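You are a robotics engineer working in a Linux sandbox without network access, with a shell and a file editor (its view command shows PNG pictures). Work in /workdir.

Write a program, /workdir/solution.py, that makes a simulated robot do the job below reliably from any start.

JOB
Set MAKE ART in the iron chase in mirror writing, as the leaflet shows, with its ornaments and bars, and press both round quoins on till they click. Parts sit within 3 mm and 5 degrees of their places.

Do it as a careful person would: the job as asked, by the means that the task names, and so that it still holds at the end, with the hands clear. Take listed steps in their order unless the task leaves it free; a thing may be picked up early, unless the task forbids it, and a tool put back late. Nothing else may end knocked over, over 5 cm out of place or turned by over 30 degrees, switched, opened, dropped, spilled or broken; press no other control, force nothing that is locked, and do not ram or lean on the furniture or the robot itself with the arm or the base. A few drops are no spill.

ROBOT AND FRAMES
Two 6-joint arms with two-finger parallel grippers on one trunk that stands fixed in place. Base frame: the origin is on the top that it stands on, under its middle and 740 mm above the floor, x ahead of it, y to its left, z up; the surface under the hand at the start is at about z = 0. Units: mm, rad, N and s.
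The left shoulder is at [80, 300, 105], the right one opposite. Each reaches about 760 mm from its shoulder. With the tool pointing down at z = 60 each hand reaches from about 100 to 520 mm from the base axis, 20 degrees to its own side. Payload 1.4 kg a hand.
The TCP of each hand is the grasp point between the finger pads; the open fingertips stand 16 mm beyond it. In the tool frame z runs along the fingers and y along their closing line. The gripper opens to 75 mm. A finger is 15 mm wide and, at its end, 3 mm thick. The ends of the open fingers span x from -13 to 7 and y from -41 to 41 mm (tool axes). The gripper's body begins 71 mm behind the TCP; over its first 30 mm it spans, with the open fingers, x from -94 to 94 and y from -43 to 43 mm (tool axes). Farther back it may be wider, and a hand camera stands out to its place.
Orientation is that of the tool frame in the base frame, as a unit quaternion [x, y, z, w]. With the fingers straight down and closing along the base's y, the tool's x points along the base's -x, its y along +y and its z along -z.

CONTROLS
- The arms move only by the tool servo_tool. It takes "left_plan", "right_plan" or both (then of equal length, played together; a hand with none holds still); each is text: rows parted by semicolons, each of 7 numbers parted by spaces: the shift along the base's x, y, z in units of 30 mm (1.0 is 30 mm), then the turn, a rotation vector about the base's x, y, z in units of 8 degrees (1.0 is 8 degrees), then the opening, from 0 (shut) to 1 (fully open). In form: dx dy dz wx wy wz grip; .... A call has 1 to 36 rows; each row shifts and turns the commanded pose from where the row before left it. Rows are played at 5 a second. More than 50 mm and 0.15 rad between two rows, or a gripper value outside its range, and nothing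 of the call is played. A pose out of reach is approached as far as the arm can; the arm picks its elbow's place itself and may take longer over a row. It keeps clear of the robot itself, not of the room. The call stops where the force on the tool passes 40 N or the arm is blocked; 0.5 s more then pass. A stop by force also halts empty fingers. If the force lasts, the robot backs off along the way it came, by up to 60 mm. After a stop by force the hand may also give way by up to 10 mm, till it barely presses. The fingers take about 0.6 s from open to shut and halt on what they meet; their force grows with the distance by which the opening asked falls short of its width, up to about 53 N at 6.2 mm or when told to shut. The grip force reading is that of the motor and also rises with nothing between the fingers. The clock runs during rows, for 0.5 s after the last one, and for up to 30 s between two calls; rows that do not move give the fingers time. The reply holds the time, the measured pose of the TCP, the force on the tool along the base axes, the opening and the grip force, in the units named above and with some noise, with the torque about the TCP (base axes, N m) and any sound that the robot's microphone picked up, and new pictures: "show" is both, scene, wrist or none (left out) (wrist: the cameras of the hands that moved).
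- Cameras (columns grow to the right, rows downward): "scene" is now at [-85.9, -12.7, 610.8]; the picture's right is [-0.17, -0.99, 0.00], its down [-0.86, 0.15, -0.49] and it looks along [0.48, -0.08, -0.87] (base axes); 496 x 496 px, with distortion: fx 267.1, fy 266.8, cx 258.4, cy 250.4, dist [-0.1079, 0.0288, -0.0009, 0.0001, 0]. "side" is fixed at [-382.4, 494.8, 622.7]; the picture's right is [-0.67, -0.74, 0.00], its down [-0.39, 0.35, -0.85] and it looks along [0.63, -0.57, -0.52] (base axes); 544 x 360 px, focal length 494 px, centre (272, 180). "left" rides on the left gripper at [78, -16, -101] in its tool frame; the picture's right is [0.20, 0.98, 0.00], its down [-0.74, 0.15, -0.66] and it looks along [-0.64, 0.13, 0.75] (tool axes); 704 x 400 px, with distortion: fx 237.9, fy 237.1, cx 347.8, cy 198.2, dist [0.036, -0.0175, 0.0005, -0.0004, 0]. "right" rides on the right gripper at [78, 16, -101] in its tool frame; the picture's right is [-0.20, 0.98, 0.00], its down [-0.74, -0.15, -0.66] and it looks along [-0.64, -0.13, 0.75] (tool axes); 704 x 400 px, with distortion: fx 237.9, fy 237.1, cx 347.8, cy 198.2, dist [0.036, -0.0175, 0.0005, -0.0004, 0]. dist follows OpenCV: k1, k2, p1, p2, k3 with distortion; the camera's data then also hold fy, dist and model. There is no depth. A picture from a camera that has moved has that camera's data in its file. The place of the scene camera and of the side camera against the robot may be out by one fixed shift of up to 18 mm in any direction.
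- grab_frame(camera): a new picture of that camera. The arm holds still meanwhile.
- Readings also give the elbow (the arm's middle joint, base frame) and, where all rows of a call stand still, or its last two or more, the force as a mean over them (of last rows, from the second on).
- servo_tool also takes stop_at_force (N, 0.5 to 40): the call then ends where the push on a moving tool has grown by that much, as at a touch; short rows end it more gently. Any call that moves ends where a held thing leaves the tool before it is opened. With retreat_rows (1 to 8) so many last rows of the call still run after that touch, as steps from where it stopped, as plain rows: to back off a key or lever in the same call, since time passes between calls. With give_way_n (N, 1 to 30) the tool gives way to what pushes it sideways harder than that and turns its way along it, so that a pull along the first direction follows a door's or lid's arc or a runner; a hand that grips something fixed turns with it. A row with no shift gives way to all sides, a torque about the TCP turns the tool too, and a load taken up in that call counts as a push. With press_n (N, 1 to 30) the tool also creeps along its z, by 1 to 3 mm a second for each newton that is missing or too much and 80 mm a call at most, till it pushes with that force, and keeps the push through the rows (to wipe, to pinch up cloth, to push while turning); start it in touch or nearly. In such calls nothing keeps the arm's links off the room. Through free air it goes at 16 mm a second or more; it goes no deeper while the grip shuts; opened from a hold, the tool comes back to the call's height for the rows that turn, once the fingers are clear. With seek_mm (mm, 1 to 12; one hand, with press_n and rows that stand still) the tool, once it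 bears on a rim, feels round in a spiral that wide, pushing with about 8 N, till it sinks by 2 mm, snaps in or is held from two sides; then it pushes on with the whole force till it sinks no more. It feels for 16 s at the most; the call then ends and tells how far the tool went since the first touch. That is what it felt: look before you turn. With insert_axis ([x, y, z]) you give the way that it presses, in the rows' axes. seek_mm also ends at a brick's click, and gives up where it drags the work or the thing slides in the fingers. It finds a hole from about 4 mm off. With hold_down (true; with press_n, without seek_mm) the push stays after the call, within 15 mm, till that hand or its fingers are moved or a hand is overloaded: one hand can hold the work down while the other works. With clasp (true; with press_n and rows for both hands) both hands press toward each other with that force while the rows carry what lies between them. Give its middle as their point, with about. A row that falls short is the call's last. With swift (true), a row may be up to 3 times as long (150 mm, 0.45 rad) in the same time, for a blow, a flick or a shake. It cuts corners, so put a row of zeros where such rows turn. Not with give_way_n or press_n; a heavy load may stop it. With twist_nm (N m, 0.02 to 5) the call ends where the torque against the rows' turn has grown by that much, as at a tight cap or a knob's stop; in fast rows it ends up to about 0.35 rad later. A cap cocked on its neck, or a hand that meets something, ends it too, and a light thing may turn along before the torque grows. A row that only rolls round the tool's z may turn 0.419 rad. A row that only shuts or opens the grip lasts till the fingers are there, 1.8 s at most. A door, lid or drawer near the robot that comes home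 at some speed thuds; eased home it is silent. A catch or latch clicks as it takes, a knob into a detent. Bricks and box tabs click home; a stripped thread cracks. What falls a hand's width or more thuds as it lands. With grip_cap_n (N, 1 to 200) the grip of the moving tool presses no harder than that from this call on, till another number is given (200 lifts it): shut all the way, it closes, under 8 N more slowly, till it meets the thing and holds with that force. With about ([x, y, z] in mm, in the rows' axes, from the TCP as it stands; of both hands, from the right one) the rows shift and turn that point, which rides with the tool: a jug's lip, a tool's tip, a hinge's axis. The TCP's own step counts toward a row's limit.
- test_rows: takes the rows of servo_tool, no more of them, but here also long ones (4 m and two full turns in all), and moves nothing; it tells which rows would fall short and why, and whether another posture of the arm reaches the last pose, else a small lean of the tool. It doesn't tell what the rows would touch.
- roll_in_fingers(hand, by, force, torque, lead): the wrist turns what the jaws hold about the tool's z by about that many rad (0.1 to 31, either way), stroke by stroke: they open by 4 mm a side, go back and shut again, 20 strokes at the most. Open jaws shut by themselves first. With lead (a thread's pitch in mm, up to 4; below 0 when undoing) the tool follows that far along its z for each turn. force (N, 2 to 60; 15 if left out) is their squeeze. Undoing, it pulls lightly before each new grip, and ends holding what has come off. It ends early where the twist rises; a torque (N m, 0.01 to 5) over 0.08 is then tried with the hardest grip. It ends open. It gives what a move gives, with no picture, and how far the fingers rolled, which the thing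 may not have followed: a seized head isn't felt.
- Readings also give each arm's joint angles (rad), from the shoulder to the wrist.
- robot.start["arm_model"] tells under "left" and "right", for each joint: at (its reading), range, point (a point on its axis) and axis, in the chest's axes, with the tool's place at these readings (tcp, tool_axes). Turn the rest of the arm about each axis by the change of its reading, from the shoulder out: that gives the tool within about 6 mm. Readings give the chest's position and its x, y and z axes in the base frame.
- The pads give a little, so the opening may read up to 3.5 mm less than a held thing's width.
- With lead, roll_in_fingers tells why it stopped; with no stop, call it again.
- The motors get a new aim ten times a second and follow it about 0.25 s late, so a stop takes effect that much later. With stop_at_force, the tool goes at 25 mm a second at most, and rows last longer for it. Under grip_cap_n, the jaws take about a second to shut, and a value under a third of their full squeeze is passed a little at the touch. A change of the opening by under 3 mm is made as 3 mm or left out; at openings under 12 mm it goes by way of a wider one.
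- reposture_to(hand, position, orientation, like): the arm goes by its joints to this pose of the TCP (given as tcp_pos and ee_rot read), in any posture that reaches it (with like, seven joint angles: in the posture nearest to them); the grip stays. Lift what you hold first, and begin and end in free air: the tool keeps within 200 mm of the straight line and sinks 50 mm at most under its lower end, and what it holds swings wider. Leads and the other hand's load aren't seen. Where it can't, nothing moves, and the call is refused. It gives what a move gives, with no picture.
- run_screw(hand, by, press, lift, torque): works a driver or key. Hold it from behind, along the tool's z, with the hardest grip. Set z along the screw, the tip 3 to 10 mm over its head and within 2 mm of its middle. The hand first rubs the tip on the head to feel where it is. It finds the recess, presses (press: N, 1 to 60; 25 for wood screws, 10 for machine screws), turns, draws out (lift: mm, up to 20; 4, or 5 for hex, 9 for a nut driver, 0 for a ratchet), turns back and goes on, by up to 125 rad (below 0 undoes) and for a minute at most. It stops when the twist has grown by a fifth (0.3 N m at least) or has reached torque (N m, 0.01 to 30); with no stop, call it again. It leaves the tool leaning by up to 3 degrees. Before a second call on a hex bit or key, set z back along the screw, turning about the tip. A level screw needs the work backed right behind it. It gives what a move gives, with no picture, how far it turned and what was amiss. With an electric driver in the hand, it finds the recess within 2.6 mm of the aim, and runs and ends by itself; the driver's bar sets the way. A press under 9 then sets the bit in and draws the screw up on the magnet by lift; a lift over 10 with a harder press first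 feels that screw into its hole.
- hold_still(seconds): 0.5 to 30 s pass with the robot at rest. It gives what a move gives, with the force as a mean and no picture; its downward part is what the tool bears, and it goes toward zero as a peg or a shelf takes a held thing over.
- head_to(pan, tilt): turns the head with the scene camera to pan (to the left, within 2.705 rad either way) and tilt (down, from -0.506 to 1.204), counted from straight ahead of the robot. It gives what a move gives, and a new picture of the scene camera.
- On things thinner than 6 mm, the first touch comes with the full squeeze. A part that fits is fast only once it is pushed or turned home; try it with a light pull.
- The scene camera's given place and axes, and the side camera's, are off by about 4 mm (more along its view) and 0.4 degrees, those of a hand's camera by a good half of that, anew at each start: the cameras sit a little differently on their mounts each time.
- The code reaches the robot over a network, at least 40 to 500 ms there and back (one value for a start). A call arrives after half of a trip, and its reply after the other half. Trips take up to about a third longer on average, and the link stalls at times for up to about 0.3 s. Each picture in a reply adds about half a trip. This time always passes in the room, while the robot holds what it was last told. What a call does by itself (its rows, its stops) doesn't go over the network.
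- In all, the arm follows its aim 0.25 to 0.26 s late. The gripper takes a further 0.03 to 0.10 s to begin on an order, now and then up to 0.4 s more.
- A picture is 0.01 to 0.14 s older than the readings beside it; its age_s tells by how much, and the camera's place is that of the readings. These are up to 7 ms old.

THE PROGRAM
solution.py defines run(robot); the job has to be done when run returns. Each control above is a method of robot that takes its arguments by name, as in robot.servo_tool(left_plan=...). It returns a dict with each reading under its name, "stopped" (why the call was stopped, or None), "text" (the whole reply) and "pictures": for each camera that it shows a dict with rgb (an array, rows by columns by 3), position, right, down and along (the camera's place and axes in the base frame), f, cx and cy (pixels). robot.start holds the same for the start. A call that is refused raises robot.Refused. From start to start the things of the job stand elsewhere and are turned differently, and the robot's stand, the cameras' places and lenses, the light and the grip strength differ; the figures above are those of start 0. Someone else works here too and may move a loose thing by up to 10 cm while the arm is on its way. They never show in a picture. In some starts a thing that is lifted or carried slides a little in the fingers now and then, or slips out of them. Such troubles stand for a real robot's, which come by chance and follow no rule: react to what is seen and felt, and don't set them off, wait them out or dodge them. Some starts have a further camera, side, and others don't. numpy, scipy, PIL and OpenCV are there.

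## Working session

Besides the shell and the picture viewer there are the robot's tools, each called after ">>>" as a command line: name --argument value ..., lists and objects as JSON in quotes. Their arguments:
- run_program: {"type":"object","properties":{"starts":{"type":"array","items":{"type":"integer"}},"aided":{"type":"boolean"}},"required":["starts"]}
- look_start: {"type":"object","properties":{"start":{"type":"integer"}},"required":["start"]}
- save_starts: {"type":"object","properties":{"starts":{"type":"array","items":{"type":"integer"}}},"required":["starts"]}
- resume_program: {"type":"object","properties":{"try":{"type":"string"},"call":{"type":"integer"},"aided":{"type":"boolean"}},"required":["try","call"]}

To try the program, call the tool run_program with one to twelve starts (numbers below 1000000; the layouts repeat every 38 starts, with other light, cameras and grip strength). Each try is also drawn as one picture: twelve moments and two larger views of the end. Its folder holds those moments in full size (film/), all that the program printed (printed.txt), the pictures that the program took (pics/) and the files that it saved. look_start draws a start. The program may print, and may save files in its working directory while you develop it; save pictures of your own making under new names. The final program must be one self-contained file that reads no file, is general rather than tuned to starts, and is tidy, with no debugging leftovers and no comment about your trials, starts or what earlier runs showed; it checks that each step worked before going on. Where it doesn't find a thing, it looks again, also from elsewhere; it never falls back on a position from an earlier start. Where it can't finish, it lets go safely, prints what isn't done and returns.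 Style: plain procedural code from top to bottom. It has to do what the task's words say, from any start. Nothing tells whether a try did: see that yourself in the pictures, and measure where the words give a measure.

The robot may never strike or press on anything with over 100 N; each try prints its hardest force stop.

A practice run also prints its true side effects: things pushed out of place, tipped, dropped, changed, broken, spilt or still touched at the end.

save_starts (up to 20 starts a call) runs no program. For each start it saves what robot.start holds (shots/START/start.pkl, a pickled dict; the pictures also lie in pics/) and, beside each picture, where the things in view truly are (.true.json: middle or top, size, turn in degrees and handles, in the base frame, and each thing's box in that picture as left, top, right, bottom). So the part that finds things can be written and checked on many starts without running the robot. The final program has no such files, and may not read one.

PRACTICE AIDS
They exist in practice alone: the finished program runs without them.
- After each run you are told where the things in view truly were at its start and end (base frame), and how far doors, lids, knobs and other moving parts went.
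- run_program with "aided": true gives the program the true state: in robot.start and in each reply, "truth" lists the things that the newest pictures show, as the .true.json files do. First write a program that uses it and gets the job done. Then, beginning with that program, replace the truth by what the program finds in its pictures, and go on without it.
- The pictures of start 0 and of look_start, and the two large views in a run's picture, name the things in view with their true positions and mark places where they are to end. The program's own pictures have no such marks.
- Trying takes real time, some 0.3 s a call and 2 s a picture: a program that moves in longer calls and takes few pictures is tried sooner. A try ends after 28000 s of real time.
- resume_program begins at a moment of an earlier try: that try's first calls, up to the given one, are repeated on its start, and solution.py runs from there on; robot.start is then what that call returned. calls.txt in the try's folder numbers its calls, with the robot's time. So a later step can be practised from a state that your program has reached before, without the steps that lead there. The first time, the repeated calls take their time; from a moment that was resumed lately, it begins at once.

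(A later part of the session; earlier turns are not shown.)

```bash
cd /workdir && cat src/60_* src/70_*
```

```text
# ---------------------------------------------------------------- looking, and learning the arms' errors from it
# job.belief holds the offsets of both arms' joints, the error of the scene camera's pose, and x, y and turn of
# the chase; job.doubt is its covariance. Each look at the chase improves both.

SCENE, CHASE = slice(12, 18), slice(18, 21)
FIRST_DOUBT = np.r_[[.04, .015, .015, .04, .04, .04] * 2, [8, 8, 8, .006, .006, .006], [15, 15, .08]]
SLOP = spread_of(.6, .6, .6, .004, .004, .003)


def camera_pose(view, belief):
    if view.arm is None:
        return frame(rot(belief[SCENE][3:]) @ view.told[:3, :3], view.told[:3, 3] + belief[SCENE][:3])
    return fk(view.arm.hand, view.joints + belief[view.arm.slots]) @ view.arm.mount


def look(job, arm):
    reply = send(job, arm, [], still=1, show='wrist')
    view = view_of(reply['pictures'][arm.hand])
    view.arm, view.joints = arm, arm.q + arm.play
    view.pose = camera_pose(view, job.belief)
    mask_gripper(view, arm.mount, arm.opening + (0 if arm.load is None else 2))
    trace('look', job, arm, view, reply)  #D
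    return view


def scene_view(job, reply):
    view = view_of(reply['pictures']['scene'])
    view.arm, view.told = None, view.pose
    view.pose = camera_pose(view, job.belief)
    trace('look', job, None, view, reply)  #D
    return view


def find_mount(job, arm):
    """Measures where the hand's camera sits, from the fingers in its picture."""
    for opening in (75, 55, 65):
        set_opening(job, arm, opening)
        view = view_of(job.robot.grab_frame(camera=arm.hand)['pictures'][arm.hand])
        edges = finger_edges(arm.opening)
        fit = fit_edges(view, inv(arm.mount), spread_of(2.5, 2, 2.5, .002, .002, .002), lambda pose: edges)
        if fit.share > .7:
            arm.mount = inv(fit.pose)
            return
    raise GiveUp('the %s camera does not show its fingers' % arm.hand)


def belief_slopes(job, view, pose_for):
    """How the pose of a thing, as this camera sees it, changes with the belief."""
    seen = inv(camera_pose(view, job.belief)) @ pose_for(job.belief)
    steps = np.diag(FIRST_DOUBT * 1e-3)
    return np.stack([twist_between(seen, inv(camera_pose(view, job.belief + s)) @ pose_for(job.belief + s)) / s.sum()
                     for s in steps], 1)


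def covers_for(job, view, pose, without=None):
    """The parts that may hide a thing at that pose, as boxes in its frame."""
    covers = []
    for part in job.parts:
        if part is not without and (not part.held or view.arm is not None and part is view.arm.load):
            at = view.pose @ inv(view.arm.mount) @ part.in_hand if part.held else pose_of(job, part)
            if np.linalg.norm(at[:2, 3] - pose[:2, 3]) < 200:
                into, low, high = part_box(part.kind, inv(pose) @ at)
                covers.append((into, low - (.3, .3, 0), high + (.3, .3, 1.5)))
    return covers


def see_chase(job, view):
    """Measures the chase in a picture and learns from it. Tells whether it was there."""
    slopes = belief_slopes(job, view, lambda belief: flat(*belief[CHASE]))
    doubt = slopes @ job.doubt @ slopes.T + SLOP
    guess = flat(*job.belief[CHASE])
    fit = fit_thing(view, 'chase', guess, doubt, covers_for(job, view, job.chase))
    trace('fit', job, view, 'chase', fit, doubt)  #D
    if fit.share < (.55 if view.arm is None else .7) or fit.count < 35:
        return False
    gain = job.doubt @ slopes.T @ np.linalg.inv(doubt)
    job.belief = job.belief + gain @ fit.twist
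    job.doubt = job.doubt - gain @ (doubt - fit.doubt) @ gain.T
    seen = inv(view.pose) @ fit.pose
    view.pose = camera_pose(view, job.belief)
    job.chase = view.pose @ seen
    return True


def chase_may_have_moved(job, by):
    job.doubt[CHASE, CHASE] += spread_of(by, by, by / 120)


def keep_chase(job, view):
    """Measures the chase in a picture that has to show it."""
    if not see_chase(job, view):
        chase_may_have_moved(job, 6.)
        if not see_chase(job, view):
            job.chase_lost = True
            raise Setback('lost sight of the chase')


def reads_right(view, kind, pose):
    """Whether a block's face shows its own glyph the right way up, and no other glyph or turn fits it better."""
    if kind not in GLYPHS:
        return True
    half = SIZE[kind][0] / 2 - 1
    grid = np.stack(np.meshgrid(np.arange(-half, half + .1), np.arange(-20., 21), 22., indexing='ij'), -1)[:, :, 0]
    relief, seen = colour_at(view, apply(pose, grid), 'relief', 'seen')
    shown = seen > .99
    if shown.mean() < .55:
        return True
    likeness = {}
    for other in GLYPHS:
        for quarters in range(4):
            glyph = sample(SOFT_GLYPHS[other], ((grid @ rot([0, 0, quarters * np.pi / 2]))[..., :2] + 30) * 5)
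            likeness[other, quarters] = -np.corrcoef(glyph[shown], relief[shown])[0, 1] if glyph[shown].any() else 0
    trace('say', None, 'reads', kind, likeness[kind, 0], max(likeness.values()))  #D
    return likeness[kind, 0] > max(.55, max(likeness.values()) - .02)


def shows_mark(view, kind, pose, height):
    """Whether a part's level face at that height shows a glyph or a bore."""
    if kind == 'quoin':
        rings = np.array([circle(0, 0, height, radius, 16)[:, :3] for radius in (BORE / 2, BORE + 3.5)])
        middle, around = np.median(sample(view.rgb, pixels(view, apply(inv(view.pose) @ pose, rings)))[..., 1], 1)
        trace('say', None, 'bore', middle / around)  #D
        return middle < .8 * around
    grid = np.stack(np.meshgrid(*[np.linspace(-.35, .35, 12) * size for size in SIZE[kind][:2]], height), -1)[:, :, 0]
    wood, seen = colour_at(view, apply(pose, grid), 'block', 'seen')
    trace('say', None, 'wood', wood.sum() / max(1, seen.sum()))  #D
    return wood.sum() < .75 * seen.sum()


def wrong_end(view, kind, pose):
    """Whether the top or underside that the view shows of a block or quoin looks like the opposite one."""
    eye, top = apply(inv(pose), view.pose[:3, 3]), SIZE[kind][2]
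    if kind in LENGTHWISE or abs(eye[2] - top / 2) - top / 2 < .25 * np.linalg.norm(eye):
        return False
    return shows_mark(view, kind, pose, top * (eye[2] > 0)) != ((eye[2] > 0) == (kind in GLYPHS))


def in_chase(job, point):
    return (np.abs(apply(inv(job.chase), point)[:2]) < INNER).all()


def level_at(job, arm, point):
    """How high the chase's floor or the table lies at a point, as this arm reckons. Its reckoning of the table is
    known from the blocks that it has picked."""
    if in_chase(job, point):
        return job.chase[2, 3] + FLOOR
    known = np.array(arm.levels).reshape(-1, 3)
    weights = 1 / (1.5 + (np.linalg.norm(known[:, :2] - point[:2], axis=1) / 80) ** 2)
    return weights @ known[:, 2] / (weights.sum() + .1)


def see_loose(job, view, part, within):
    """Measures a part that lies loose. Tells how well it fits the picture, from 0 if it wasn't there to 1."""
    guess = at_rest(part.kind, part.pose, level_at(job, view.arm, part.pose[:3, 3]))
    slopes, to_part = belief_slopes(job, view, lambda belief: guess), np.kron(np.eye(2), guess[:3, :3].T)
    covers, fit = covers_for(job, view, guess, part) + chase_boxes(inv(guess) @ job.chase), None
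    for upward in (3.5,) if part.kind in GLYPHS else (1.5, 5.):
        if fit is None or fit.share < .8:
            doubt = to_part @ spread_of(within, within, upward, .006, .006, within / 30) @ to_part.T
            other = fit_thing(view, part.kind, guess, slopes @ job.doubt @ slopes.T + doubt, covers,
                              plain=toppled(part))
            trace('fit', job, view, part.kind, other, doubt)  #D
            fit = other if fit is None or other.share > fit.share + .1 else fit
    if fit.share < .55 or fit.count < 20:
        return 0
    if abs(guess[2, 2]) < .7:
        turned = frame(rot([0, 0, np.pi]) @ fit.pose[:3, :3], apply(fit.pose, (0, 0, SIZE[part.kind][2])))
        fit.pose = turned if wrong_end(view, part.kind, fit.pose) else fit.pose
    elif wrong_end(view, part.kind, fit.pose) if toppled(part) or part.kind == 'quoin' else \
            not reads_right(view, part.kind, fit.pose):
        return 0
    part.pose = fit.pose
    return fit.share


def see_seated(job, view, part, within):
    """Measures a part that lies in the chase, which was measured in the same picture. Tells whether it was there,
    or gives None if too little of it could show."""
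    guess = job.chase @ part.seat
    covers = covers_for(job, view, guess, part) + chase_boxes(inv(part.seat))[:4]
    upward = 1.5 if part.kind == 'quoin' else .25
    doubt = spread_of(within, within, upward, .003, .003, 1.2 * within / max(SIZE[part.kind]))
    fit = fit_thing(view, part.kind, guess, doubt, covers)
    trace('fit', job, view, part.kind, fit, doubt)  #D
    if fit.share < .5 or fit.count < 15:
        return None if fit.expected < 30 else False
    if not reads_right(view, part.kind, fit.pose):
        return False
    part.seat = levelled(inv(job.chase) @ fit.pose, FLOOR)
    return True


def see_held(job, view, part):
    """Measures how a part sits between the fingers."""
    hand = view.pose @ inv(view.arm.mount)
    to_part = np.kron(np.eye(2), part.in_hand[:3, :3].T)
    for doubt in (spread_of(1.5, .4, 1.5, .01, .03, .01), spread_of(5, .4, 5, .01, .15, .01)):
        fit = fit_thing(view, part.kind, hand @ part.in_hand, to_part @ doubt @ to_part.T, held=True,
                        plain=toppled(part))
        trace('fit', job, view, part.kind, fit, doubt)  #D
        if fit.share > .55 and fit.count >= 15:
            part.in_hand = inv(hand) @ fit.pose
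            return True
    return False


def look_pose(job, arm, point, height=130., turn=0., ahead=.36):
    """A pose from which the hand's camera sees a point well, or None. turn is counted from straight outward;
    ahead is the angle from the way of the fingers at which the camera has the point."""
    outward = np.arctan2(*(point[:2] - BASE[arm.hand][:2])[::-1])
    options = sorted((2.5 * abs(angle - ahead) + 2 * abs(lean) + abs(other) + abs(up) / 60, angle, lean, other, up)
                     for angle in (ahead, .18, .55) for lean in (0, .2, .4, .6, -.25, -.5) for up in (0, 50, -35, 100)
                     for other in (0, -.5, .5, -1, 1, -1.5, 1.5))
    poses = []
    for _, angle, lean, other, up in options:
        pose = tool((0, 0, max(height + up, 60)), 0, lean)
        eye = apply(pose, MOUNT[arm.hand][1])
        back = eye[0] + eye[2] * np.tan(lean + angle)
        poses.append(flat(*point[:2], outward + turn + other) @ shift(-back, 0, 0) @ pose)
    balls, boxes = hand_balls(arm.hand, 75), obstacles(job, arm, point) + job.tins
    for pose, fits in zip(poses, reachable(job, arm, poses, .06)):
        if fits and clearance([pose], balls, boxes) > 15 and clearance([pose], balls, job.furniture) > 26:
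            return pose
    return None


def look_at(job, arm, point, **how):
    """Takes the hand to where it sees a point, and looks. Gives None if it can't get there."""
    rise(job, arm)
    pose = look_pose(job, arm, point, **how)
    return look(job, arm) if pose is not None and travel(job, arm, pose) else None


# ---------------------------------------------------------------- finding the chase, the leaflet and the parts

GROUND = np.stack(np.meshgrid(np.arange(-200., 801, 10), np.arange(-850., 851, 10), 0., indexing='ij'), -1)[:, :, 0]
LEAFLET = frame(rot([np.radians(58), 0, 0]))   # the sheet's plane, from the middle of its lower edge
TOUCH = np.ones((3, 3), np.uint8)


def sort_colours(view):
    """Sorts a picture's pixels by their colour against the table's, the bluest of its large bright areas."""
    logs = np.log(cv2.GaussianBlur(view.rgb, (0, 0), .8) + 10)
    some = logs[::4, ::4][view.free[::4, ::4] > 0]
    some = some[some[:, 1] > np.percentile(some[:, 1], 90) - .6]
    order = np.argsort(some[:, 2] - some[:, 0])
    logs -= np.median(some[order[int(.82 * len(order)):int(.96 * len(order))]], 0)
    light, warm, red = logs[..., 0], logs[..., 0] - logs[..., 2], logs[..., 0] - logs[..., 1]
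    colours = {'table': (abs(warm) < .11) & (abs(red) < .1) & (light > -.8),
               'iron': (abs(warm - .23) < .12) & (abs(red - .13) < .07) & (light > -.8) & (light < .1),
               'paper': (abs(warm - .25) < .17) & ((red > .11) | (view.rgb[..., 0] > 240)) & (light > .05),
               'block': (warm > .5) & (red > .35 * warm) & (red < .51 * warm),
               'long bar': (warm > .65) & (red > .52 * warm) & (red < .68 * warm),
               'side bar': warm < -.35,
               'quoin': (warm > .8) & (red > .15 * warm) & (red < .34 * warm),
               'diamond': (warm > .7) & (red > .68 * warm),
               'tree': red < .3 * warm - .2,
               'relief': np.exp(light - np.maximum(0, red - .35)),
               'seen': np.ones_like(light)}
    view.colours = {name: (mask * view.free).astype(np.float32) for name, mask in colours.items()}


def colour_at(view, points, *names):
    """How much of these colours the view shows at points of the base frame, given as rows and columns."""
    if not hasattr(view, 'colours'):
        sort_colours(view)
    uv = pixels(view, apply(inv(view.pose), points))
    return [sample(view.colours[name], uv) for name in names]


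def search_flat(score, low, high):
    """The x, y and turn within a range that score best. score takes a stack of poses."""
    random = np.random.default_rng(1)
    tries, spread = random.uniform(low, high, (12000, 3)), np.array([20, 20, .12])
    for _ in range(8):
        poses = np.tile(np.eye(4), (len(tries), 1, 1))
        poses[:, :3, :3], poses[:, :2, 3] = Rotation.from_euler('z', tries[:, 2:]).as_matrix(), tries[:, :2]
        scores = np.concatenate([score(some) for some in np.array_split(poses, len(poses) // 1000)])
        best = tries[np.argsort(-scores)[:25]]
        tries, spread = np.vstack([best, np.repeat(best, 40, 0) + random.normal(size=(1000, 3)) * spread]), .65 * spread
    return best[0], scores.max()


def shown_share(views, poses, points, name):
    """For each pose, the share of its points that the views show in a colour."""
    placed = np.einsum('pij,nj->pni', poses[:, :3, :3], points) + poses[:, None, :3, 3]
    return np.mean([colour_at(view, placed, name)[0].mean(1) for view in views], 0)


def find_chase(job, views):
    """Finds the chase in the scene camera's pictures, up to a half turn. Tells whether it did."""
    rim = outline(corners(OUTER[0] - 7, OUTER[1] - 7, WALL_TOP), 20)[:, :3]
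    around = outline(corners(OUTER[0] + 14, OUTER[1] + 14, 4), 22)[:, :3]
    middle = outline(corners(45, 35, FLOOR), 40)[:, :3]
    place, score = search_flat(
        lambda poses: shown_share(views, poses, rim, 'iron') + shown_share(views, poses, around, 'table')
        - shown_share(views, poses, np.vstack([rim, middle]), 'table'), (50, -500, 0), (600, 500, np.pi))
    trace('say', job, 'chase found', place, score)  #D
    place[2] = job.belief[CHASE][2] + wrap(place[2] - job.belief[CHASE][2], np.pi)
    job.belief[CHASE], job.chase = place, flat(*place)
    job.doubt[CHASE], job.doubt[:, CHASE] = 0, 0
    job.doubt[CHASE, CHASE] = np.diag(FIRST_DOUBT[CHASE] ** 2)
    return score > .9 and any([see_chase(job, view) for view in views])


def pin_signs(view, chase):
    """How much more the view shows pins where this pose of the chase has them than where a half turn has."""
    signs = []
    for pose in (chase, chase @ flat(0, 0, np.pi)):
        for (x, y), along in zip(PINS, ((0, 1, 0), (1, 0, 0))):
            points = np.array([[(x, y, z) + step * np.array(along) for z in (6, 9, 12, 15, 17)]
                               for step in np.arange(-14, 15, 2)])
            shade, seen = colour_at(view, apply(pose, points), 'relief', 'seen')
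            shade = np.log(shade + .05)
            bump = np.abs(shade[4:-4] - (shade[:-8] + shade[8:]) / 2).mean(1)
            signs.append(bump[1:-1].max() if seen.min() > .99 else np.nan)
    return np.nansum(np.subtract(signs[:2], signs[2:]))


def find_leaflet(job, views):
    """Finds the leaflet, and notes it, the wall behind it and the strip with the tins as things in the way."""
    def sheet(x, y, step):
        return apply(LEAFLET, outline(corners(x, y, 0), step)[:, :3] + (0, 156, 0))

    edge, within, around = sheet(205, 151, 30), sheet(120, 70, 40), sheet(218, 164, 30)
    before = line((-200, -14, 0), (200, -14, 0), 25)[:, :3]
    place, score = search_flat(
        lambda poses: shown_share(views, poses, np.vstack([edge, within]), 'paper')
        - shown_share(views, poses, around, 'paper') - shown_share(views, poses, edge, 'table')
        + .4 * shown_share(views, poses, before, 'table'),
        (200, -600, -2.7), (800, 600, -.45))
    trace('say', job, 'leaflet found', place, score)  #D
    if score < .55:
        return False
    pose = flat(*place)
    job.furniture = [box(pose @ LEAFLET, (-218, -10, -200), (218, 320, 6)),
                     box(pose, (-2000, 205, 0), (2000, 900, 900))]
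    job.tins = [box(pose, (-2000, 50, 0), (2000, 185, 58))]
    return True


def block_templates():
    """Each block's face at each turn, on a grid of 1.5 mm: kinds and turns, the face, and its bare wood."""
    grid = np.stack(np.meshgrid(*[np.arange(-19, 20) * 1.5] * 2, indexing='ij'), -1)
    names, faces, woods = [], [], []
    for kind, glyph in SOFT_GLYPHS.items():
        for yaw in np.arange(48) * np.pi / 24:
            local = grid @ rot([0, 0, yaw])[:2, :2]
            names.append((kind, yaw))
            faces.append((np.abs(local) < np.array(SIZE[kind][:2]) / 2 - .3).all(-1).ravel())
            woods.append(1 - sample(glyph, (local + 30) * 5).ravel())
    return names, np.array(faces, np.float32), np.array(woods, np.float32)


TEMPLATES = block_templates()


def read_block(view, near):
    """The kind, pose and merit of the block that fits best about a point of its underside."""
    names, faces, woods = TEMPLATES
    grid = np.stack(np.meshgrid(*[np.arange(-33, 34) * 1.5] * 2, 22., indexing='ij'), -1)[:, :, 0] + near
    relief, table, seen, red, green = [
        np.lib.stride_tricks.sliding_window_view(image, (39, 39)).reshape(29 * 29, -1)
        for image in colour_at(view, grid, 'relief', 'table', 'seen', 'diamond', 'tree')]
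    weights = faces / faces.sum(1, keepdims=True)
    pattern = woods - (weights * woods).sum(1, keepdims=True)
    pattern /= np.sqrt((weights * pattern ** 2).sum(1, keepdims=True))
    spread = np.sqrt(np.maximum(relief ** 2 @ weights.T - (relief @ weights.T) ** 2, .01))
    merit = relief @ (weights * pattern).T / spread - (table + 3 * (1 - seen)) @ weights.T
    for kind, colour in (('diamond', red), ('tree', green)):
        wanted = np.array([name[0] == kind for name in names])
        shown = np.minimum(colour @ weights.T / .08, 1)
        merit -= .3 * np.abs(shown - wanted)
    at, which = np.unravel_index(merit.argmax(), merit.shape)
    x, y = near[:2] + 1.5 * (np.array(divmod(at, 29)) - 14)
    return names[which][0], flat(x, y, names[which][1], near[2]), merit.max()


def ground_under(view):
    """A grid of 3 mm on the table round a hand's camera, and how aslant the camera sees each of its points."""
    grid = np.stack(np.meshgrid(*[np.arange(-110, 111) * 3.] * 2, 0., indexing='ij'), -1)[:, :, 0]
    return grid + (*view.pose[:2, 3], 0), np.linalg.norm(grid, axis=2) / view.pose[2, 3]


def sightings(view):
    """The kind, rough pose and merit of each upright part that a hand's camera shows well."""
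    grid, slant = ground_under(view)
    steep = slant < 1.6
    wood = cv2.GaussianBlur(colour_at(view, grid + (0, 0, 16), 'block')[0], (0, 0), 4)
    peaks = (wood > .15) & (wood == cv2.dilate(wood, np.ones((9, 9)))) & steep & (cv2.blur(wood, (41, 41)) < .45)
    found = [read_block(view, near) for near in grid[peaks]]
    for kind in ('long bar', 'side bar', 'quoin'):
        mask = (colour_at(view, grid + (0, 0, .65 * SIZE[kind][2]), kind)[0] > .5).astype(np.uint8)
        count, labels = cv2.connectedComponents(cv2.morphologyEx(mask, cv2.MORPH_CLOSE, TOUCH))
        for blob in (labels == k for k in range(1, count) if steep[labels == k].mean() > .5):
            points, flank = grid[blob], SIZE[kind][2] * slant[blob].mean()
            _, sizes, axes = np.linalg.svd(points[:, :2] - points[:, :2].mean(0), full_matrices=False)
            length, width = np.resize(sizes, 2) * np.sqrt(12 / len(points))
            if -17 < length - SIZE[kind][0] < max(17, 8 + flank) and 8 < width < max(36, 22 + flank):
                found.append((kind, flat(*points[:, :2].mean(0), np.arctan2(*axes[0, ::-1])), .8))
    return sorted((sighting for sighting in found if sighting[2] > .67), key=lambda sighting: -sighting[2])


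def new_part(kind, pose):
    """seat is its pose in the chase once it lies there, and place the number of its place in the form."""
    return Record(kind=kind, pose=pose, seat=None, place=None, held=False, relayed=False, done=False, merit=0.,
                  pushes=[])


def loose_parts(job, kind=None):
    return [part for part in job.parts if part.seat is None and not part.held and kind in (None, part.kind)]


def note_ground(job, view):
    job.bare |= colour_at(view, GROUND, 'table')[0] > .9


def table_top(job):
    """Which points of the ground lie on the table."""
    bare = cv2.morphologyEx(job.bare.astype(np.uint8), cv2.MORPH_OPEN, np.ones((5, 5), np.uint8))
    return cv2.fillConvexPoly(np.zeros_like(bare), cv2.convexHull(cv2.findNonZero(bare)), 1) > 0


def likeliest_lie(job, view, kind, colour, near):
    """The block or quoin, whichever way up, that best explains a patch of colour about a point; or None."""
    middle, level = np.array([0, 0, SIZE[kind][2] / 2]), level_at(job, view.arm, near)
    rims, best, found = part_balls(kind, np.eye(4))[::2, :3] - middle, 0., None
    for turn in ((np.pi, 0, 0), (np.pi / 2, 0, 0), (0, 0, 0) if kind == 'quoin' else (0, np.pi / 2, 0)):
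        lie = grounded(kind, rot(turn), (0, 0, level))
        inner, outer = [apply(lie, middle + rims * (1 + by / np.array(SIZE[kind]))) for by in (-5, 7)]
        place, score = search_flat(
            lambda poses: shown_share([view], poses, inner, colour) - .6 * shown_share([view], poses, outer, colour),
            (*near[:2] - 22, 0), (*near[:2] + 22, 2 * np.pi))
        part = new_part(kind, flat(*place) @ lie)
        share = see_loose(job, view, part, 3.)
        trace('say', job, 'lie', kind, turn, score, share)  #D
        if share and share + score > best:
            best, found = share + score, part
    return found


def note_toppled(job, view, kind):
    """Adds a block or quoin that a hand's camera shows on its side or upside down."""
    (grid, slant), colour = ground_under(view), 'quoin' if kind == 'quoin' else 'block'
    known = [part_box(part.kind, pose_of(job, part)) for part in job.parts if not part.held] + job.furniture
    grid = grid + (0, 0, 12)
    unknown = (distances(grid, known) > 4) & ~hidden(view.pose[:3, 3], grid.reshape(-1, 3), known).reshape(slant.shape)
    patch = cv2.GaussianBlur(colour_at(view, grid, colour)[0] * unknown, (0, 0), 4)
    peaks = (patch > .25) & (patch == cv2.dilate(patch, np.ones((13, 13)))) & (slant < 1.3)
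    for near in grid[peaks & (cv2.blur(patch, (41, 41)) < .45)][:4]:
        part = likeliest_lie(job, view, kind, colour, near)
        if part is not None and toppled(part) and distances(middle_of(kind, part.pose), known) > 5:
            return job.parts.append(part)


def note_parts(job, view, without=None):
    """Adds the loose parts that a hand's camera shows to those that are known."""
    note_ground(job, view)
    if 'quoin' in job.lost_kinds.intersection(lacking(job)):
        note_toppled(job, view, 'quoin')
    for kind, pose, merit in sightings(view):
        known = job.parts
        twins = [part for part in known
                 if not part.held and np.linalg.norm(pose_of(job, part)[:2, 3] - pose[:2, 3]) < 22]
        settled = any(part is without or part.seat is not None or toppled(part)
                      or part.merit >= merit and part.kind != kind for part in twins)
        if settled or hidden(view.pose[:3, 3], pose[None, :3, 3], job.furniture)[0]:
            continue
        job.parts = [other for other in known if not any(other is twin for twin in twins)]
        guesses = [new_part(kind, pose @ flat(0, 0, turn)) for turn in ((0, np.pi) if kind in GLYPHS else (0,))]
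        seen = next((guess for guess in guesses if see_loose(job, view, guess, 4.)), None)
        if seen is None:
            job.parts = known
            continue
        part = next((twin for twin in twins if twin.kind == kind), seen)
        turn = min(turns_of(kind), key=lambda turn: abs(yaw_of(inv(part.pose) @ seen.pose @ turn)))
        part.pose, part.merit = seen.pose @ turn, max(merit, part.merit)
        job.parts.append(part)
    for kind in job.lost_kinds.intersection(lacking(job), GLYPHS):
        note_toppled(job, view, kind)


def scene_views(job, pans):
    return [scene_view(job, job.robot.head_to(pan=float(pan), tilt=1.1)) for pan in pans]


def survey(job, found):
    """Takes pictures with the scene camera, in more and more directions, till found(job, views) holds."""
    pan = job.robot.start['head pan, tilt'][0]
    for pans in ((pan,), (pan + .35, pan - .35), (.7, 0, -.7)):
        views = scene_views(job, pans)
        if found(job, views):
            return views
    raise GiveUp('the scene camera does not show the chase or the leaflet')


def find_chase_again(job):
    for arm in job.arms.values():
        park(job, arm)
    survey(job, find_chase)
    job.chase_lost = False


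def calibrate(job, hand):
    """Looks at the chase from several sides, which shows the offsets of the arm's joints. Gives the good views."""
    sights = []
    for x, y, height, turn in ((0, 0, 150, 0), (0, 0, 90, 1.1), (0, 0, 90, -1.1), (-60, 0, 70, 0), (0, 60, 120, .5),
                               (0, -60, 70, -.5), (40, 0, 130, 0), (-40, 40, 160, -.8), (-40, -40, 160, .8)):
        view = look_at(job, use(job, hand), job.chase[:3, 3] + (x, y, 0), height=height, turn=turn)
        if view is not None and see_chase(job, view):
            sights.append((view, job.chase))
        elif view is not None:
            find_chase_again(job)
        if len(sights) == 5:
            break
    return sights


def lacking(job):
    """The kinds of which fewer parts are known than the form needs."""
    kinds = [place[0] for place in PLACES]
    return [kind for kind in SIZE if sum(part.kind == kind for part in job.parts) < kinds.count(kind)]


def search_table(job, turn):
    """Looks for the parts that are lacking: first where the scene camera shows colour, then where it shows nothing.
    turn is the side from which the hands look."""
    for arm in job.arms.values():
        park(job, arm)
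    job.bare[:] = False
    interest = np.ones(job.bare.shape, np.float32)
    for view in scene_views(job, (.7, -.7, 0)):
        note_ground(job, view)
        coloured = sum(colour_at(view, GROUND + (0, 0, 12), 'block', 'long bar', 'side bar', 'quoin'))
        behind = hidden(view.pose[:3, 3], GROUND.reshape(-1, 3), job.furniture).reshape(coloured.shape)
        interest = np.maximum(interest, 300 * coloured * ~behind * (cv2.blur(coloured, (11, 11)) < .4))
    nearness = {hand: np.linalg.norm(GROUND[..., :2] - BASE[hand][:2], axis=2) for hand in HANDS}
    interest *= table_top(job) & (np.minimum(*nearness.values()) < 680) & (GROUND[..., 0] > -50)
    for _ in range(40):
        interest[job.bare & (interest <= 1) | (distances(GROUND + (0, 0, 8), obstacles(job)) < 16)] = 0
        dense = cv2.GaussianBlur(interest, (0, 0), 3.5)
        if not lacking(job) or dense.max() < .12:
            return
        cell = np.unravel_index(np.argmax(dense * (1 + 3 * (nearness[job.hand] < 420))), dense.shape)
        point = GROUND[cell]
        for hand in sorted(HANDS, key=lambda hand: nearness[hand][cell] - 60 * (hand == job.hand)):
            if look_pose(job, job.arms[hand], point, turn=turn) is not None:
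                view = look_at(job, use(job, hand), point, turn=turn)
                if view is not None:
                    note_parts(job, view)
                    break
        interest[np.linalg.norm(GROUND - point, axis=2) < 50] = 0
```

```bash
cd /workdir && cat src/80_* src/85_*
```

```text
# ---------------------------------------------------------------- choosing grips

HOVER = 34.   # how far over a grip or a place the hand stops to look
TIP_HEIGHT = {'long bar': 3.5, 'side bar': 3.5, 'quoin': 8.}   # of the fingertips over a part's underside; blocks: 7
SHUT = finger_points(0)
LEANS = (0, 8, 16, 24, 32, 40, -10, -20, -30, -38)   # the hand's tilt, in degrees
QUARTER_TURNS = ((48, -38), (40, -38), (48, -30), (-38, 48), (-38, 40), (-30, 48))


def grips_for(kind, leans=LEANS, sides=(0,)):
    """Ways to hold a part with the hand tilted by those degrees. pose is the tool's pose in the part's frame."""
    grips, count = [], 16 if kind == 'quoin' else 4 if kind in GLYPHS else 2
    for yaw, lean, side in product(np.arange(count) * 2 * np.pi / count, np.radians(leans), np.radians(sides)):
        length, width = SIZE[kind][:2] if abs(np.cos(yaw)) > .5 else SIZE[kind][1::-1]
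        places = (0, -22, 22, -34, 34, -46, 46) if length > 50 else (0,)
        if kind in GLYPHS and abs(lean) > .5:
            places = (0, np.sign(lean) * (8 - length / 2), np.sign(lean) * (4 - length / 2))
        for along in places:
            pose = flat(0, 0, yaw) @ tool((along, 0, 0), 0, lean, side) @ shift(1.5, 0, -8)
            pose = raised(pose, TIP_HEIGHT.get(kind, 7.) - apply(pose, SHUT)[:, 2].min())
            pose = raised(pose, max(0, 2.5 - apply(pose, finger_points(width + 14))[:, 2].min()) if side else 0)
            cost = (lean / .3) ** 2 * (1 if lean > 0 else 2) + (3.5 * along / length) ** 2 + (side / .1) ** 2
            grips.append(Record(pose=pose, width=width, cost=cost))
    return grips


def toppled_grips(kind, lie, leans):
    """Ways to hold a part that lies so, with the hand tilted by a first angle where it takes the part and by a
    second where it lays it down. laid is the part's pose then; only grips that turn it toward upright count."""
    grips, count = [], 16 if kind == 'quoin' and lie[2, 2] < -.7 else 4
    for yaw, (first, second) in product(np.arange(count) * 2 * np.pi / count, np.radians(leans)):
        laid = lie if first == second else grounded(kind, rot([0, first - second, 0]) @ rot([0, 0, -yaw]) @ lie[:3, :3])
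        pose = inv(lie) @ tool(middle_of(kind, lie), yaw, first) @ shift(1.5, 0, -8)
        for T in (lie, laid):
            pose = inv(T) @ raised(T @ pose, max(0, 3.5 - apply(T @ pose, SHUT)[:, 2].min()))
        cost = (first / .5) ** 2 if first == second else 5 * (np.pi / 2 - abs(first - second)) + (first < 0)
        if first == second or laid[2, 2] > lie[2, 2] + .5:
            grips.append(Record(pose=pose, width=SIZE[kind][np.abs(pose[:3, 1]).argmax()], laid=laid,
                                cost=cost + middle_of(kind, laid)[2] / 10))
    return grips


def turns_of(kind):
    """The turns about the upright that leave a part as it was."""
    count = 16 if kind == 'quoin' else 2 if kind in HALF_TURN_ALIKE else 1
    return [flat(0, 0, 2 * np.pi * k / count) for k in range(count)]


def strain(job, arm, poses):
    """A cost for working at each pose: nothing with room in all joints and far from earlier trouble, and
    infinite out of reach."""
    poses, offsets = np.array(poses), job.belief[arm.slots]
    joints, hovering = ik(arm.hand, poses), raised(poses, HOVER)
    room = np.minimum(joint_room(joints - offsets), joint_room(ik(arm.hand, hovering) - offsets))
    hovering[:, :2, 3] += 16 * np.c_[np.cos(joints[:, 0]), np.sin(joints[:, 0])]
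    leeway, foot = np.minimum(room, joint_room(ik(arm.hand, hovering) - offsets)), foot_room(arm.hand, poses)
    cost = 3 * np.maximum(0, 1 - leeway / .3) ** 2 + 10 * np.maximum(0, 1 - foot / 18) ** 2
    for q in arm.troubles:
        apart = ((joints - q) ** 2).sum(1)
        cost += 6 * np.exp(-apart / .06) + 6 * np.exp(-apart / .0002)
    return np.where((room > .05) & (foot > -20), cost, np.inf)


def can_work_at(job, arm, goal, force=3., stir=6.):
    """Whether the hand has a route to a pose, and the robot lets it stir there and bear down with a force."""
    q = ik(arm.hand, goal)
    around = [ik(arm.hand, shift(*(stir * np.array(way))) @ goal)
              for way in ((1, 0, -.8), (0, 1, -.8), (-1, 0, -.8), (0, -1, -.8))]
    pressing = q + lead_for(arm.hand, q, (0, 0, 0), (0, 0, -force))
    if find_route(job, arm, raised(goal, HOVER), [q, *around, pressing]) is None:
        trace('say', job, 'CANNOT work at', arm.hand, goal[:3, 3], q)  #D
        arm.troubles.append(q)
        return False
    return True


def room_on_way_down(pose, balls, boxes):
    return clearance([raised(pose, up) for up in (0, 6, 14, HOVER)], balls, boxes)


def opening_for(job, arm, part, grip, pose):
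    """The widest useful opening with which the hand gets down to a part at that pose, or None."""
    goal = pose @ grip.pose
    boxes = obstacles(job, arm, goal[:3, 3], part)
    for extra, need in ((20, 6), (14, 4), (9, 2), (6, 1)):
        balls = hand_balls(arm.hand, grip.width + extra)
        if lowest(goal, balls[balls[:, 3] > 0]) > 6 and room_on_way_down(goal, balls, boxes) > need:
            return grip.width + extra
    return None


def drop_for(job, arm, part, in_hand, width, seat):
    """Where to set a part down, short of its seat, so that it and the fingers have room. Gives seat and room."""
    goal = job.chase @ seat @ inv(in_hand)
    boxes, hand = obstacles(job, arm, goal[:3, 3], part), hand_balls(arm.hand, width + 3)
    if part.kind == 'quoin':
        return seat, room_on_way_down(goal, hand, boxes)
    balls = np.vstack([hand, part_balls(part.kind, in_hand)])
    boxes = [b for b in boxes if clearance([goal], balls, [b]) < 25]
    gaps = [(9.5, 11, 12.5) if axis == LENGTHWISE.get(part.kind) else (4, 5.5, 7, 8.5, 10, 12, 15) for axis in (0, 1)]
    offsets = np.array([(-x, -y, 0) for x in gaps[0] for y in gaps[1]])
    points = apply(goal, balls[:, :3]) + (offsets @ job.chase[:3, :3].T)[:, None]
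    rooms = np.minimum(*[(distances(points + (0, 0, up), boxes) - balls[:, 3]).min(1) for up in (0, 9)])
    best = np.argmax(np.minimum(rooms, 4.5) + offsets.sum(1) / 10)
    return shift(*offsets[best]) @ seat, rooms[best]


def ways_to_pick(job, part, grips):
    """Those of the grips with which the arms can take a part from where it lies, cheapest first."""
    ways, pose = [], pose_of(job, part)
    for arm in job.arms.values():
        for number, cost in enumerate(strain(job, arm, [pose @ grip.pose for grip in grips])):
            grip = grips[number]
            opening = opening_for(job, arm, part, grip, pose) if cost < np.inf else None
            if opening:
                ways.append(Record(arm=arm, grip=grip, number=number, opening=opening, seat=None, spot=None,
                                   cost=cost + grip.cost + (20 - opening + grip.width) ** 2 / 60
                                   + .3 * (arm.hand != job.hand)))
    return sorted(ways, key=lambda way: way.cost)


def ways_to_set(job, part, seat):
    """The grips with which the arms can set a part in its seat, cheapest first."""
    ways, grips, rooms = [], grips_for(part.kind), {}
    for arm in job.arms.values():
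        for turn in turns_of(part.kind):
            for number, cost in enumerate(strain(job, arm, [job.chase @ seat @ turn @ grip.pose for grip in grips])):
                grip = grips[number]
                key = arm.hand, np.rint(100 * turn @ grip.pose).astype(int).tobytes()
                if cost < np.inf and key not in rooms:
                    rooms[key] = drop_for(job, arm, part, inv(grip.pose), grip.width, seat @ turn)[1]
                if cost < np.inf and rooms[key] > 1:
                    ways.append(Record(arm=arm, grip=grip, number=number, seat=seat @ turn,
                                       cost=cost + max(0, 3 - rooms[key])))
    return sorted(ways, key=lambda way: way.cost + way.grip.cost)


def free_spots(job, part, lie):
    """Poses on the table with room round them for a part that lies so."""
    clear = cv2.erode(table_top(job).astype(np.uint8), np.ones((15, 15), np.uint8)) > 0
    points = GROUND[::3, ::3][(clear & job.bare)[::3, ::3]]
    points = points[(points[:, 0] > 100) & (points[:, 0] < 500) & (np.abs(points[:, 1]) < 480)]
    spots = np.array([flat(x, y, yaw) for x, y, _ in points for yaw in np.arange(12) * np.pi / 6]).reshape(-1, 4, 4)
    along = np.array([(k * (SIZE[part.kind][0] - 14) / 4, 0, 5, 1) for k in range(-2, 3)])
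    points = np.einsum('pij,nj->pni', spots, along)[..., :3]
    return spots[distances(points, obstacles(job, without=part) + job.tins).min(1) > 48] @ lie


def plan_relay(job, part, picks, sets, lie=np.eye(4)):
    """The cheapest way to lay a part on the table so that a second grip takes it further, or None."""
    spots = free_spots(job, part, lie)
    if not (len(spots) and picks and sets):
        return None
    picks, sets = picks[:16], sets[:16]
    first = np.array([way.cost + strain(job, way.arm, spots @ way.grip.pose) for way in picks])
    second = np.array([way.cost + way.grip.cost + strain(job, way.arm, spots @ way.grip.pose) for way in sets])
    carried = sum(np.linalg.norm(spots[:, :2, 3] - T[:2, 3], axis=1) for T in (pose_of(job, part), job.chase))
    costs = first.min(0) + second.min(0) + carried / 500
    for k in np.argsort(costs)[:min(200, np.isfinite(costs).sum())]:
        ways = picks[first[:, k].argmin()], sets[second[:, k].argmin()]
        if all(opening_for(job, way.arm, part, way.grip, spots[k]) == way.grip.width + 20 for way in ways):
            return Record(**dict(vars(ways[0]), spot=spots[k], cost=costs[k] + 2.5))
    return None


def plan_righting(job, part):
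    """The cheapest way to give a toppled part a quarter turn toward upright, or else to lay it where it can get one."""
    grips = toppled_grips(part.kind, lie_of(part), QUARTER_TURNS)
    plans = [plan_relay(job, part, [way], [way], way.grip.laid) for way in ways_to_pick(job, part, grips)[:4]]
    plans = list(filter(None, plans))
    if not plans or min(plan.cost for plan in plans) > 12 and not part.relayed:
        picks = ways_to_pick(job, part, toppled_grips(part.kind, lie_of(part), np.c_[LEANS, LEANS]))
        turning = [Record(arm=arm, grip=grip, cost=3.) for grip in grips for arm in job.arms.values()]
        plans.append(plan_relay(job, part, picks, turning, lie_of(part)))
    return min(filter(None, plans), key=lambda plan: plan.cost, default=None)


def plan_for(job, part, seat):
    """The cheapest way to get a part to its seat, with one grip or by way of the table, or None.
    Grips that tilt far or sideways serve only to fetch a part that no other grip reaches."""
    if toppled(part):
        return plan_righting(job, part)
    picks, sets = ways_to_pick(job, part, grips_for(part.kind)), ways_to_set(job, part, seat)
    unlike = sets[::len(turns_of(part.kind))]
    if not picks:
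        picks = ways_to_pick(job, part, grips_for(part.kind, (0, 16, 32, 40, 48), (0, -9, 9, -17, 17)))
        return plan_relay(job, part, picks, unlike)
    taking = {(way.arm.hand, way.number): way for way in picks}
    plans = [Record(**dict(vars(pick), seat=way.seat, cost=pick.cost + way.cost))
             for way in sets for pick in [taking.get((way.arm.hand, way.number))] if pick]
    if not plans or min(plan.cost for plan in plans) > 3.5 and not part.relayed:
        plans.append(plan_relay(job, part, picks, unlike))
    return min(filter(None, plans), key=lambda plan: plan.cost, default=None)


def pushing_poses(part, axis):
    """Costs and poses of the shut fingers against a part, for a push along the chase's x (0) or y (1)."""
    way, size = np.eye(3)[axis], np.array(SIZE[part.kind], float)
    own = int(abs(part.seat[axis, 1]) > .7)
    inward = np.sign(part.seat[axis, own]) * np.eye(3)[own]
    top, broad, options = FLOOR + size[2], size[1 - own], []
    for yaw, cost in ((90, 0), (-90, 0), (180, .5), (120, 1), (-120, 1), (150, 1.5), (-150, 1.5), (65, 2), (-65, 2)):
        for lean in (0, .15, .3, .45, -.2):
            for side in (0, .15, -.15, .3, -.3):
                pose = tool((0, 0, 0), axis * np.pi / 2 + np.radians(yaw), lean, side)
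                pose = raised(pose, top - 11 - apply(pose, SHUT)[:, 2].min())
                points = apply(pose, SHUT)
                front = (points @ way)[points[:, 2] < top + .5].max()
                tip = points[points[:, 2] < top - 8]
                if front - (tip @ way).max() > 3.5:
                    continue
                touch = tip.mean(0) * (1 - way) * (1, 1, 0) + front * way
                for along in (0, 17, -17, 27, -27) if broad > 50 else (0, 3, -3, 6, -6):
                    face = apply(part.seat, np.eye(3)[1 - own] * along - inward * size[own] / 2) * (1, 1, 0)
                    options.append((cost + (lean / .25) ** 2 + (side / .15) ** 2 + 5 * abs(along) / broad,
                                    shift(*(face - touch)) @ pose))
    return options


def plan_push(job, part, axis, gap):
    """An arm, a pose of its fingers against a part, and how far behind that they can come down; or None."""
    way, options, ranked = np.eye(3)[axis], pushing_poses(part, axis), []
    for arm in job.arms.values():
        costs = sum(strain(job, arm, [job.chase @ shift(*(way * by)) @ pose for _, pose in options])
                    for by in (-5, gap + 6))
        around = hand_balls(arm.hand, 0), obstacles(job, arm, pose_of(job, part)[:3, 3], part)
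        ranked += [(cost + more / 2 + 1.5 * (arm.hand != job.hand), arm, pose, around)
                   for (cost, pose), more in zip(options, costs) if more < np.inf]
    for back, need in ((5, 2.5), (3.5, 1.2), (2.5, .3)):
        for _, arm, pose, around in sorted(ranked, key=lambda option: option[0]):
            if clearance([job.chase @ shift(*(way * gap)) @ pose], *around) > .4 * need and \
                    room_on_way_down(job.chase @ shift(*(way * -back)) @ pose, *around) > need:
                return arm, pose, back
    return None


# ---------------------------------------------------------------- picking, placing and pushing

def seat_of(number):
    return flat(*PLACES[number][1:], FLOOR)


def go_over(job, arm, goal, height=HOVER):
    rise(job, arm)
    if not travel(job, arm, raised(goal, height)):
        arm.troubles.append(ik(arm.hand, goal))
        raise Setback('the %s hand did not get through' % arm.hand)


def let_go(job, arm, opening):
    """Opens the fingers, which also ends a push, and lifts the hand off."""
    part, arm.load = arm.load, None
    part.held = False
    set_opening(job, arm, opening)
    rise(job, arm, 38)


def pick(job, part, plan):
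    """Grips a part, lifts it and measures how it sits between the fingers."""
    arm, grip = use(job, plan.arm.hand), plan.grip
    arm.troubles.append(ik(arm.hand, part.pose @ grip.pose))
    rise(job, arm)
    set_opening(job, arm, plan.opening)
    go_over(job, arm, part.pose @ grip.pose)
    for within in (4., 2., 2.):
        before = part.pose
        view = look(job, arm)
        if not see_loose(job, view, part, within):
            lose(job, part, before)
        if part.pose[:3, 2] @ before[:3, 2] < 0:
            raise Setback('the %s lies the other way round' % part.kind)
        if part.kind == 'quoin':
            part.pose = part.pose @ flat(0, 0, yaw_of(inv(part.pose) @ before))
        goal = part.pose @ grip.pose
        if miss(job, arm, goal)[0] < 8:
            break
        settle(job, arm, raised(goal, HOVER), 3., 5.)
    if part.kind in GLYPHS and not toppled(part) and not in_chase(job, part.pose[:3, 3]):
        arm.levels.append(part.pose[:3, 3])
    note_parts(job, view, part)
    if room_on_way_down(goal, balls_of(arm), obstacles(job, arm, goal[:3, 3], part)) < -1:
        raise Setback('something lies beside the %s' % part.kind)
    if settle(job, arm, above(arm, goal, 20), 1.5, 4.) or miss(job, arm, goal)[0] < 4:
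        settle(job, arm, goal, 1.5)
    if np.abs(miss(job, arm, goal)).max() > 5:
        job.lost_at = part.pose[:3, 3]
        raise Setback('the fingers met something beside the %s' % part.kind)
    off = twist_between(goal, tool_pose(job, arm)) * (1, 0, 1, 0, 1, 0)
    part.in_hand, part.width = inv(nudged(grip.pose, off)), grip.width
    set_opening(job, arm, 0)
    if abs(arm.opening + 1.5 - grip.width) > 3.5:
        set_opening(job, arm, plan.opening)
        lose(job, part, part.pose, 'the fingers did not close on the %s')
    arm.load, part.held, arm.troubles = part, True, arm.troubles[:-1]
    rise(job, arm)
    see_held(job, look(job, arm), part)


def lay_down(job, arm, spot):
    """Lays what the hand holds on the table."""
    part, spot = arm.load, raised(spot, level_at(job, arm, spot[:3, 3]))
    go_over(job, arm, spot @ inv(part.in_hand))
    view = look(job, arm)
    see_held(job, view, part)
    note_parts(job, view)
    goal = spot @ inv(part.in_hand)
    if clearance([goal], balls_of(arm), obstacles(job, arm)) < 1:
        raise Setback('something lies where the %s was to go' % part.kind)
    settle(job, arm, above(arm, goal, 12), 3., 4.)
    creep(job, arm, raised(goal, -5))
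    was_toppled, part.relayed = toppled(part), True
    part.pose = at_rest(part.kind, tool_pose(job, arm) @ part.in_hand)
    let_go(job, arm, part.width + 16)
    if was_toppled and not toppled(part):
        lose(job, part, part.pose, 'the %s was stood up and has to be read anew')


def put_aside(job, arm):
    """Lays what the hand holds on the nearest free spot of the table."""
    part, spots = arm.load, free_spots(job, arm.load, lie_of(arm.load))
    if len(spots):
        goals = spots @ inv(part.in_hand)
        costs = strain(job, arm, goals) + np.linalg.norm(goals[:, :3, 3] - tool_pose(job, arm)[:3, 3], axis=1) / 200
        for k in np.argsort(costs)[:min(200, np.isfinite(costs).sum())]:
            if room_on_way_down(goals[k], hand_balls(arm.hand, part.width + 16), obstacles(job, arm)) > 6:
                return lay_down(job, arm, spots[k])
    raise GiveUp('there is no room to lay the %s down' % part.kind)


def aim_at(job, arm, seat):
    """Looks at the chase and at what the hand holds. Gives the tool's pose with the part at that seat."""
    view = look(job, arm)
    keep_chase(job, view)
    see_held(job, view, arm.load)
    return job.chase @ seat @ inv(arm.load.in_hand)


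def set_in(job, arm, seat):
    """Lowers a block or bar into the chase short of its seat, and slides it there as far as the fingers allow.
    A bar is not slid lengthwise, as its far end may be high enough to ride onto the wall."""
    part = arm.load
    drop, _ = drop_for(job, arm, part, part.in_hand, part.width, seat)
    go_over(job, arm, job.chase @ drop @ inv(part.in_hand))
    for _ in range(3):
        settle(job, arm, above(arm, aim_at(job, arm, drop), 25), 3., 4.)
        goal = aim_at(job, arm, drop)
        if settle(job, arm, above(arm, goal, 25), 1., 5.) and settle(job, arm, above(arm, goal, 1), 2., 2.):
            break
        rise(job, arm)
    else:
        arm.troubles.append(ik(arm.hand, goal))
        raise Setback('the %s does not go down into the chase' % part.kind)
    short = (seat - drop)[:3, 3] * (np.arange(3) != LENGTHWISE.get(part.kind))
    balls, boxes = hand_balls(arm.hand, part.width + 3), obstacles(job, arm, goal[:3, 3])
    for way in np.array([(1, 1, 0), (1, 0, 0), (0, 1, 0), (0, 0, 0)]) * (short > 0):
        end = job.chase @ shift(*(way * (short + 2))) @ drop @ inv(part.in_hand)
        if clearance([end], balls, boxes) > .8:
            break
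    for over, height in ((4, 1), (2, -3)) if way.any() else ((0, -3),):
        glide(job, arm, job.chase @ shift(*(way * (short + over) + (0, 0, height))) @ drop @ inv(part.in_hand), 4)
    trace('say', job, 'released', way, (inv(job.chase) @ tool_pose(job, arm) @ part.in_hand)[2] - (0, 0, 0, FLOOR))  #D
    part.seat = shift(*(way * short)) @ drop
    let_go(job, arm, part.width + 4)


def measure(job, part):
    """Measures a part in the chase. One that doesn't lie flat there is looked for anew."""
    arm, good_views = job.arms[job.hand], 0
    set_opening(job, arm, 75)
    for attempt, within in enumerate((2.5, 4., 6., 6.)):
        point = pose_of(job, part)[:3, 3]
        view = look_at(job, arm, point, height=70, turn=attempt - 2) if attempt or arm.parked else look(job, arm)
        if view is not None and see_chase(job, view):
            good_views += 1
            if see_seated(job, view, part, within):
                return
        chase_may_have_moved(job, 3.)
    if good_views:
        lose(job, part, pose_of(job, part))
    job.chase_lost = True
    raise Setback('lost sight of the chase')


def unseat(job, part):
    """Counts a part in the chase as loose again, so that it is picked up anew."""
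    part.pose, part.seat, part.place, part.pushes = pose_of(job, part), None, None, []
    raise Setback('the %s is not in its place' % part.kind)


def push(job, part, axis, gap):
    """Pushes a part with the shut fingers along the chase's x (0) or y (1) till it bears.
    Tells whether there was room to try."""
    plan, way = plan_push(job, part, axis, gap), np.eye(3)[axis]
    if plan is None:
        return False
    arm, pose, back = plan
    behind = shift(*(way * -back)) @ pose
    rise(job, use(job, arm.hand))
    arm.asked = 0.
    arm.troubles.append(ik(arm.hand, job.chase @ behind))
    go_over(job, arm, job.chase @ behind, 26)
    keep_chase(job, look(job, arm))
    if settle(job, arm, above(arm, job.chase @ behind, 17), 1.2, 4.) and settle(job, arm, job.chase @ behind, 2.):
        glide(job, arm, job.chase @ shift(*(way * (gap + 2))) @ pose, 4)
        bear(job, arm, TIP, 2.5 * job.chase[:3, axis])
        glide(job, arm, job.chase @ shift(*(way * (gap - 1 - back))) @ pose)
        part.seat, part.pushes = shift(*(way * gap)) @ part.seat, part.pushes + [axis]
        arm.troubles.pop()
    rise(job, arm, 38)
    chase_may_have_moved(job, 1.)
    return True


def offset_of(part):
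    """How far a part is short of its place along the chase's x and y, and how far it is turned."""
    seat = seat_of(part.place)
    skew = wrap(yaw_of(inv(seat) @ part.seat), 2 * np.pi / len(turns_of(part.kind)))
    return seat[:2, 3] - part.seat[:2, 3], 0. if part.kind == 'quoin' else skew


def tighten(job, part):
    """Pushes a part till it lies against its neighbours. A bar is pushed at least once each way, first lengthwise.
    What little play can't be pushed out is left to the pushes on the parts that follow."""
    for attempt in range(8):
        measure(job, part)
        gaps, skew = offset_of(part)
        trace('say', job, 'gaps', part.kind, gaps, np.degrees(skew))  #D
        play = gaps + abs(skew) * np.abs(part.seat[1::-1, :2]) @ SIZE[part.kind][:2] / 4
        urge = play + 3 * (abs(skew) > .06)
        if part.kind in LENGTHWISE:
            urge += [(axis not in part.pushes) * (30 if axis == LENGTHWISE[part.kind] else 3) for axis in (0, 1)]
        axes = [axis for axis in np.argsort(-urge) if urge[axis] > min(1.1 + .3 * attempt, 2.2) and attempt < 7]
        if not any(push(job, part, axis, max(0., gaps[axis])) for axis in axes):
            break
    if play.max() > 6 or gaps.min() < -3 or abs(skew) > .15:
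        unseat(job, part)
    part.seat, part.done = seat_of(part.place) if play.max() < 2.2 else part.seat, True
```

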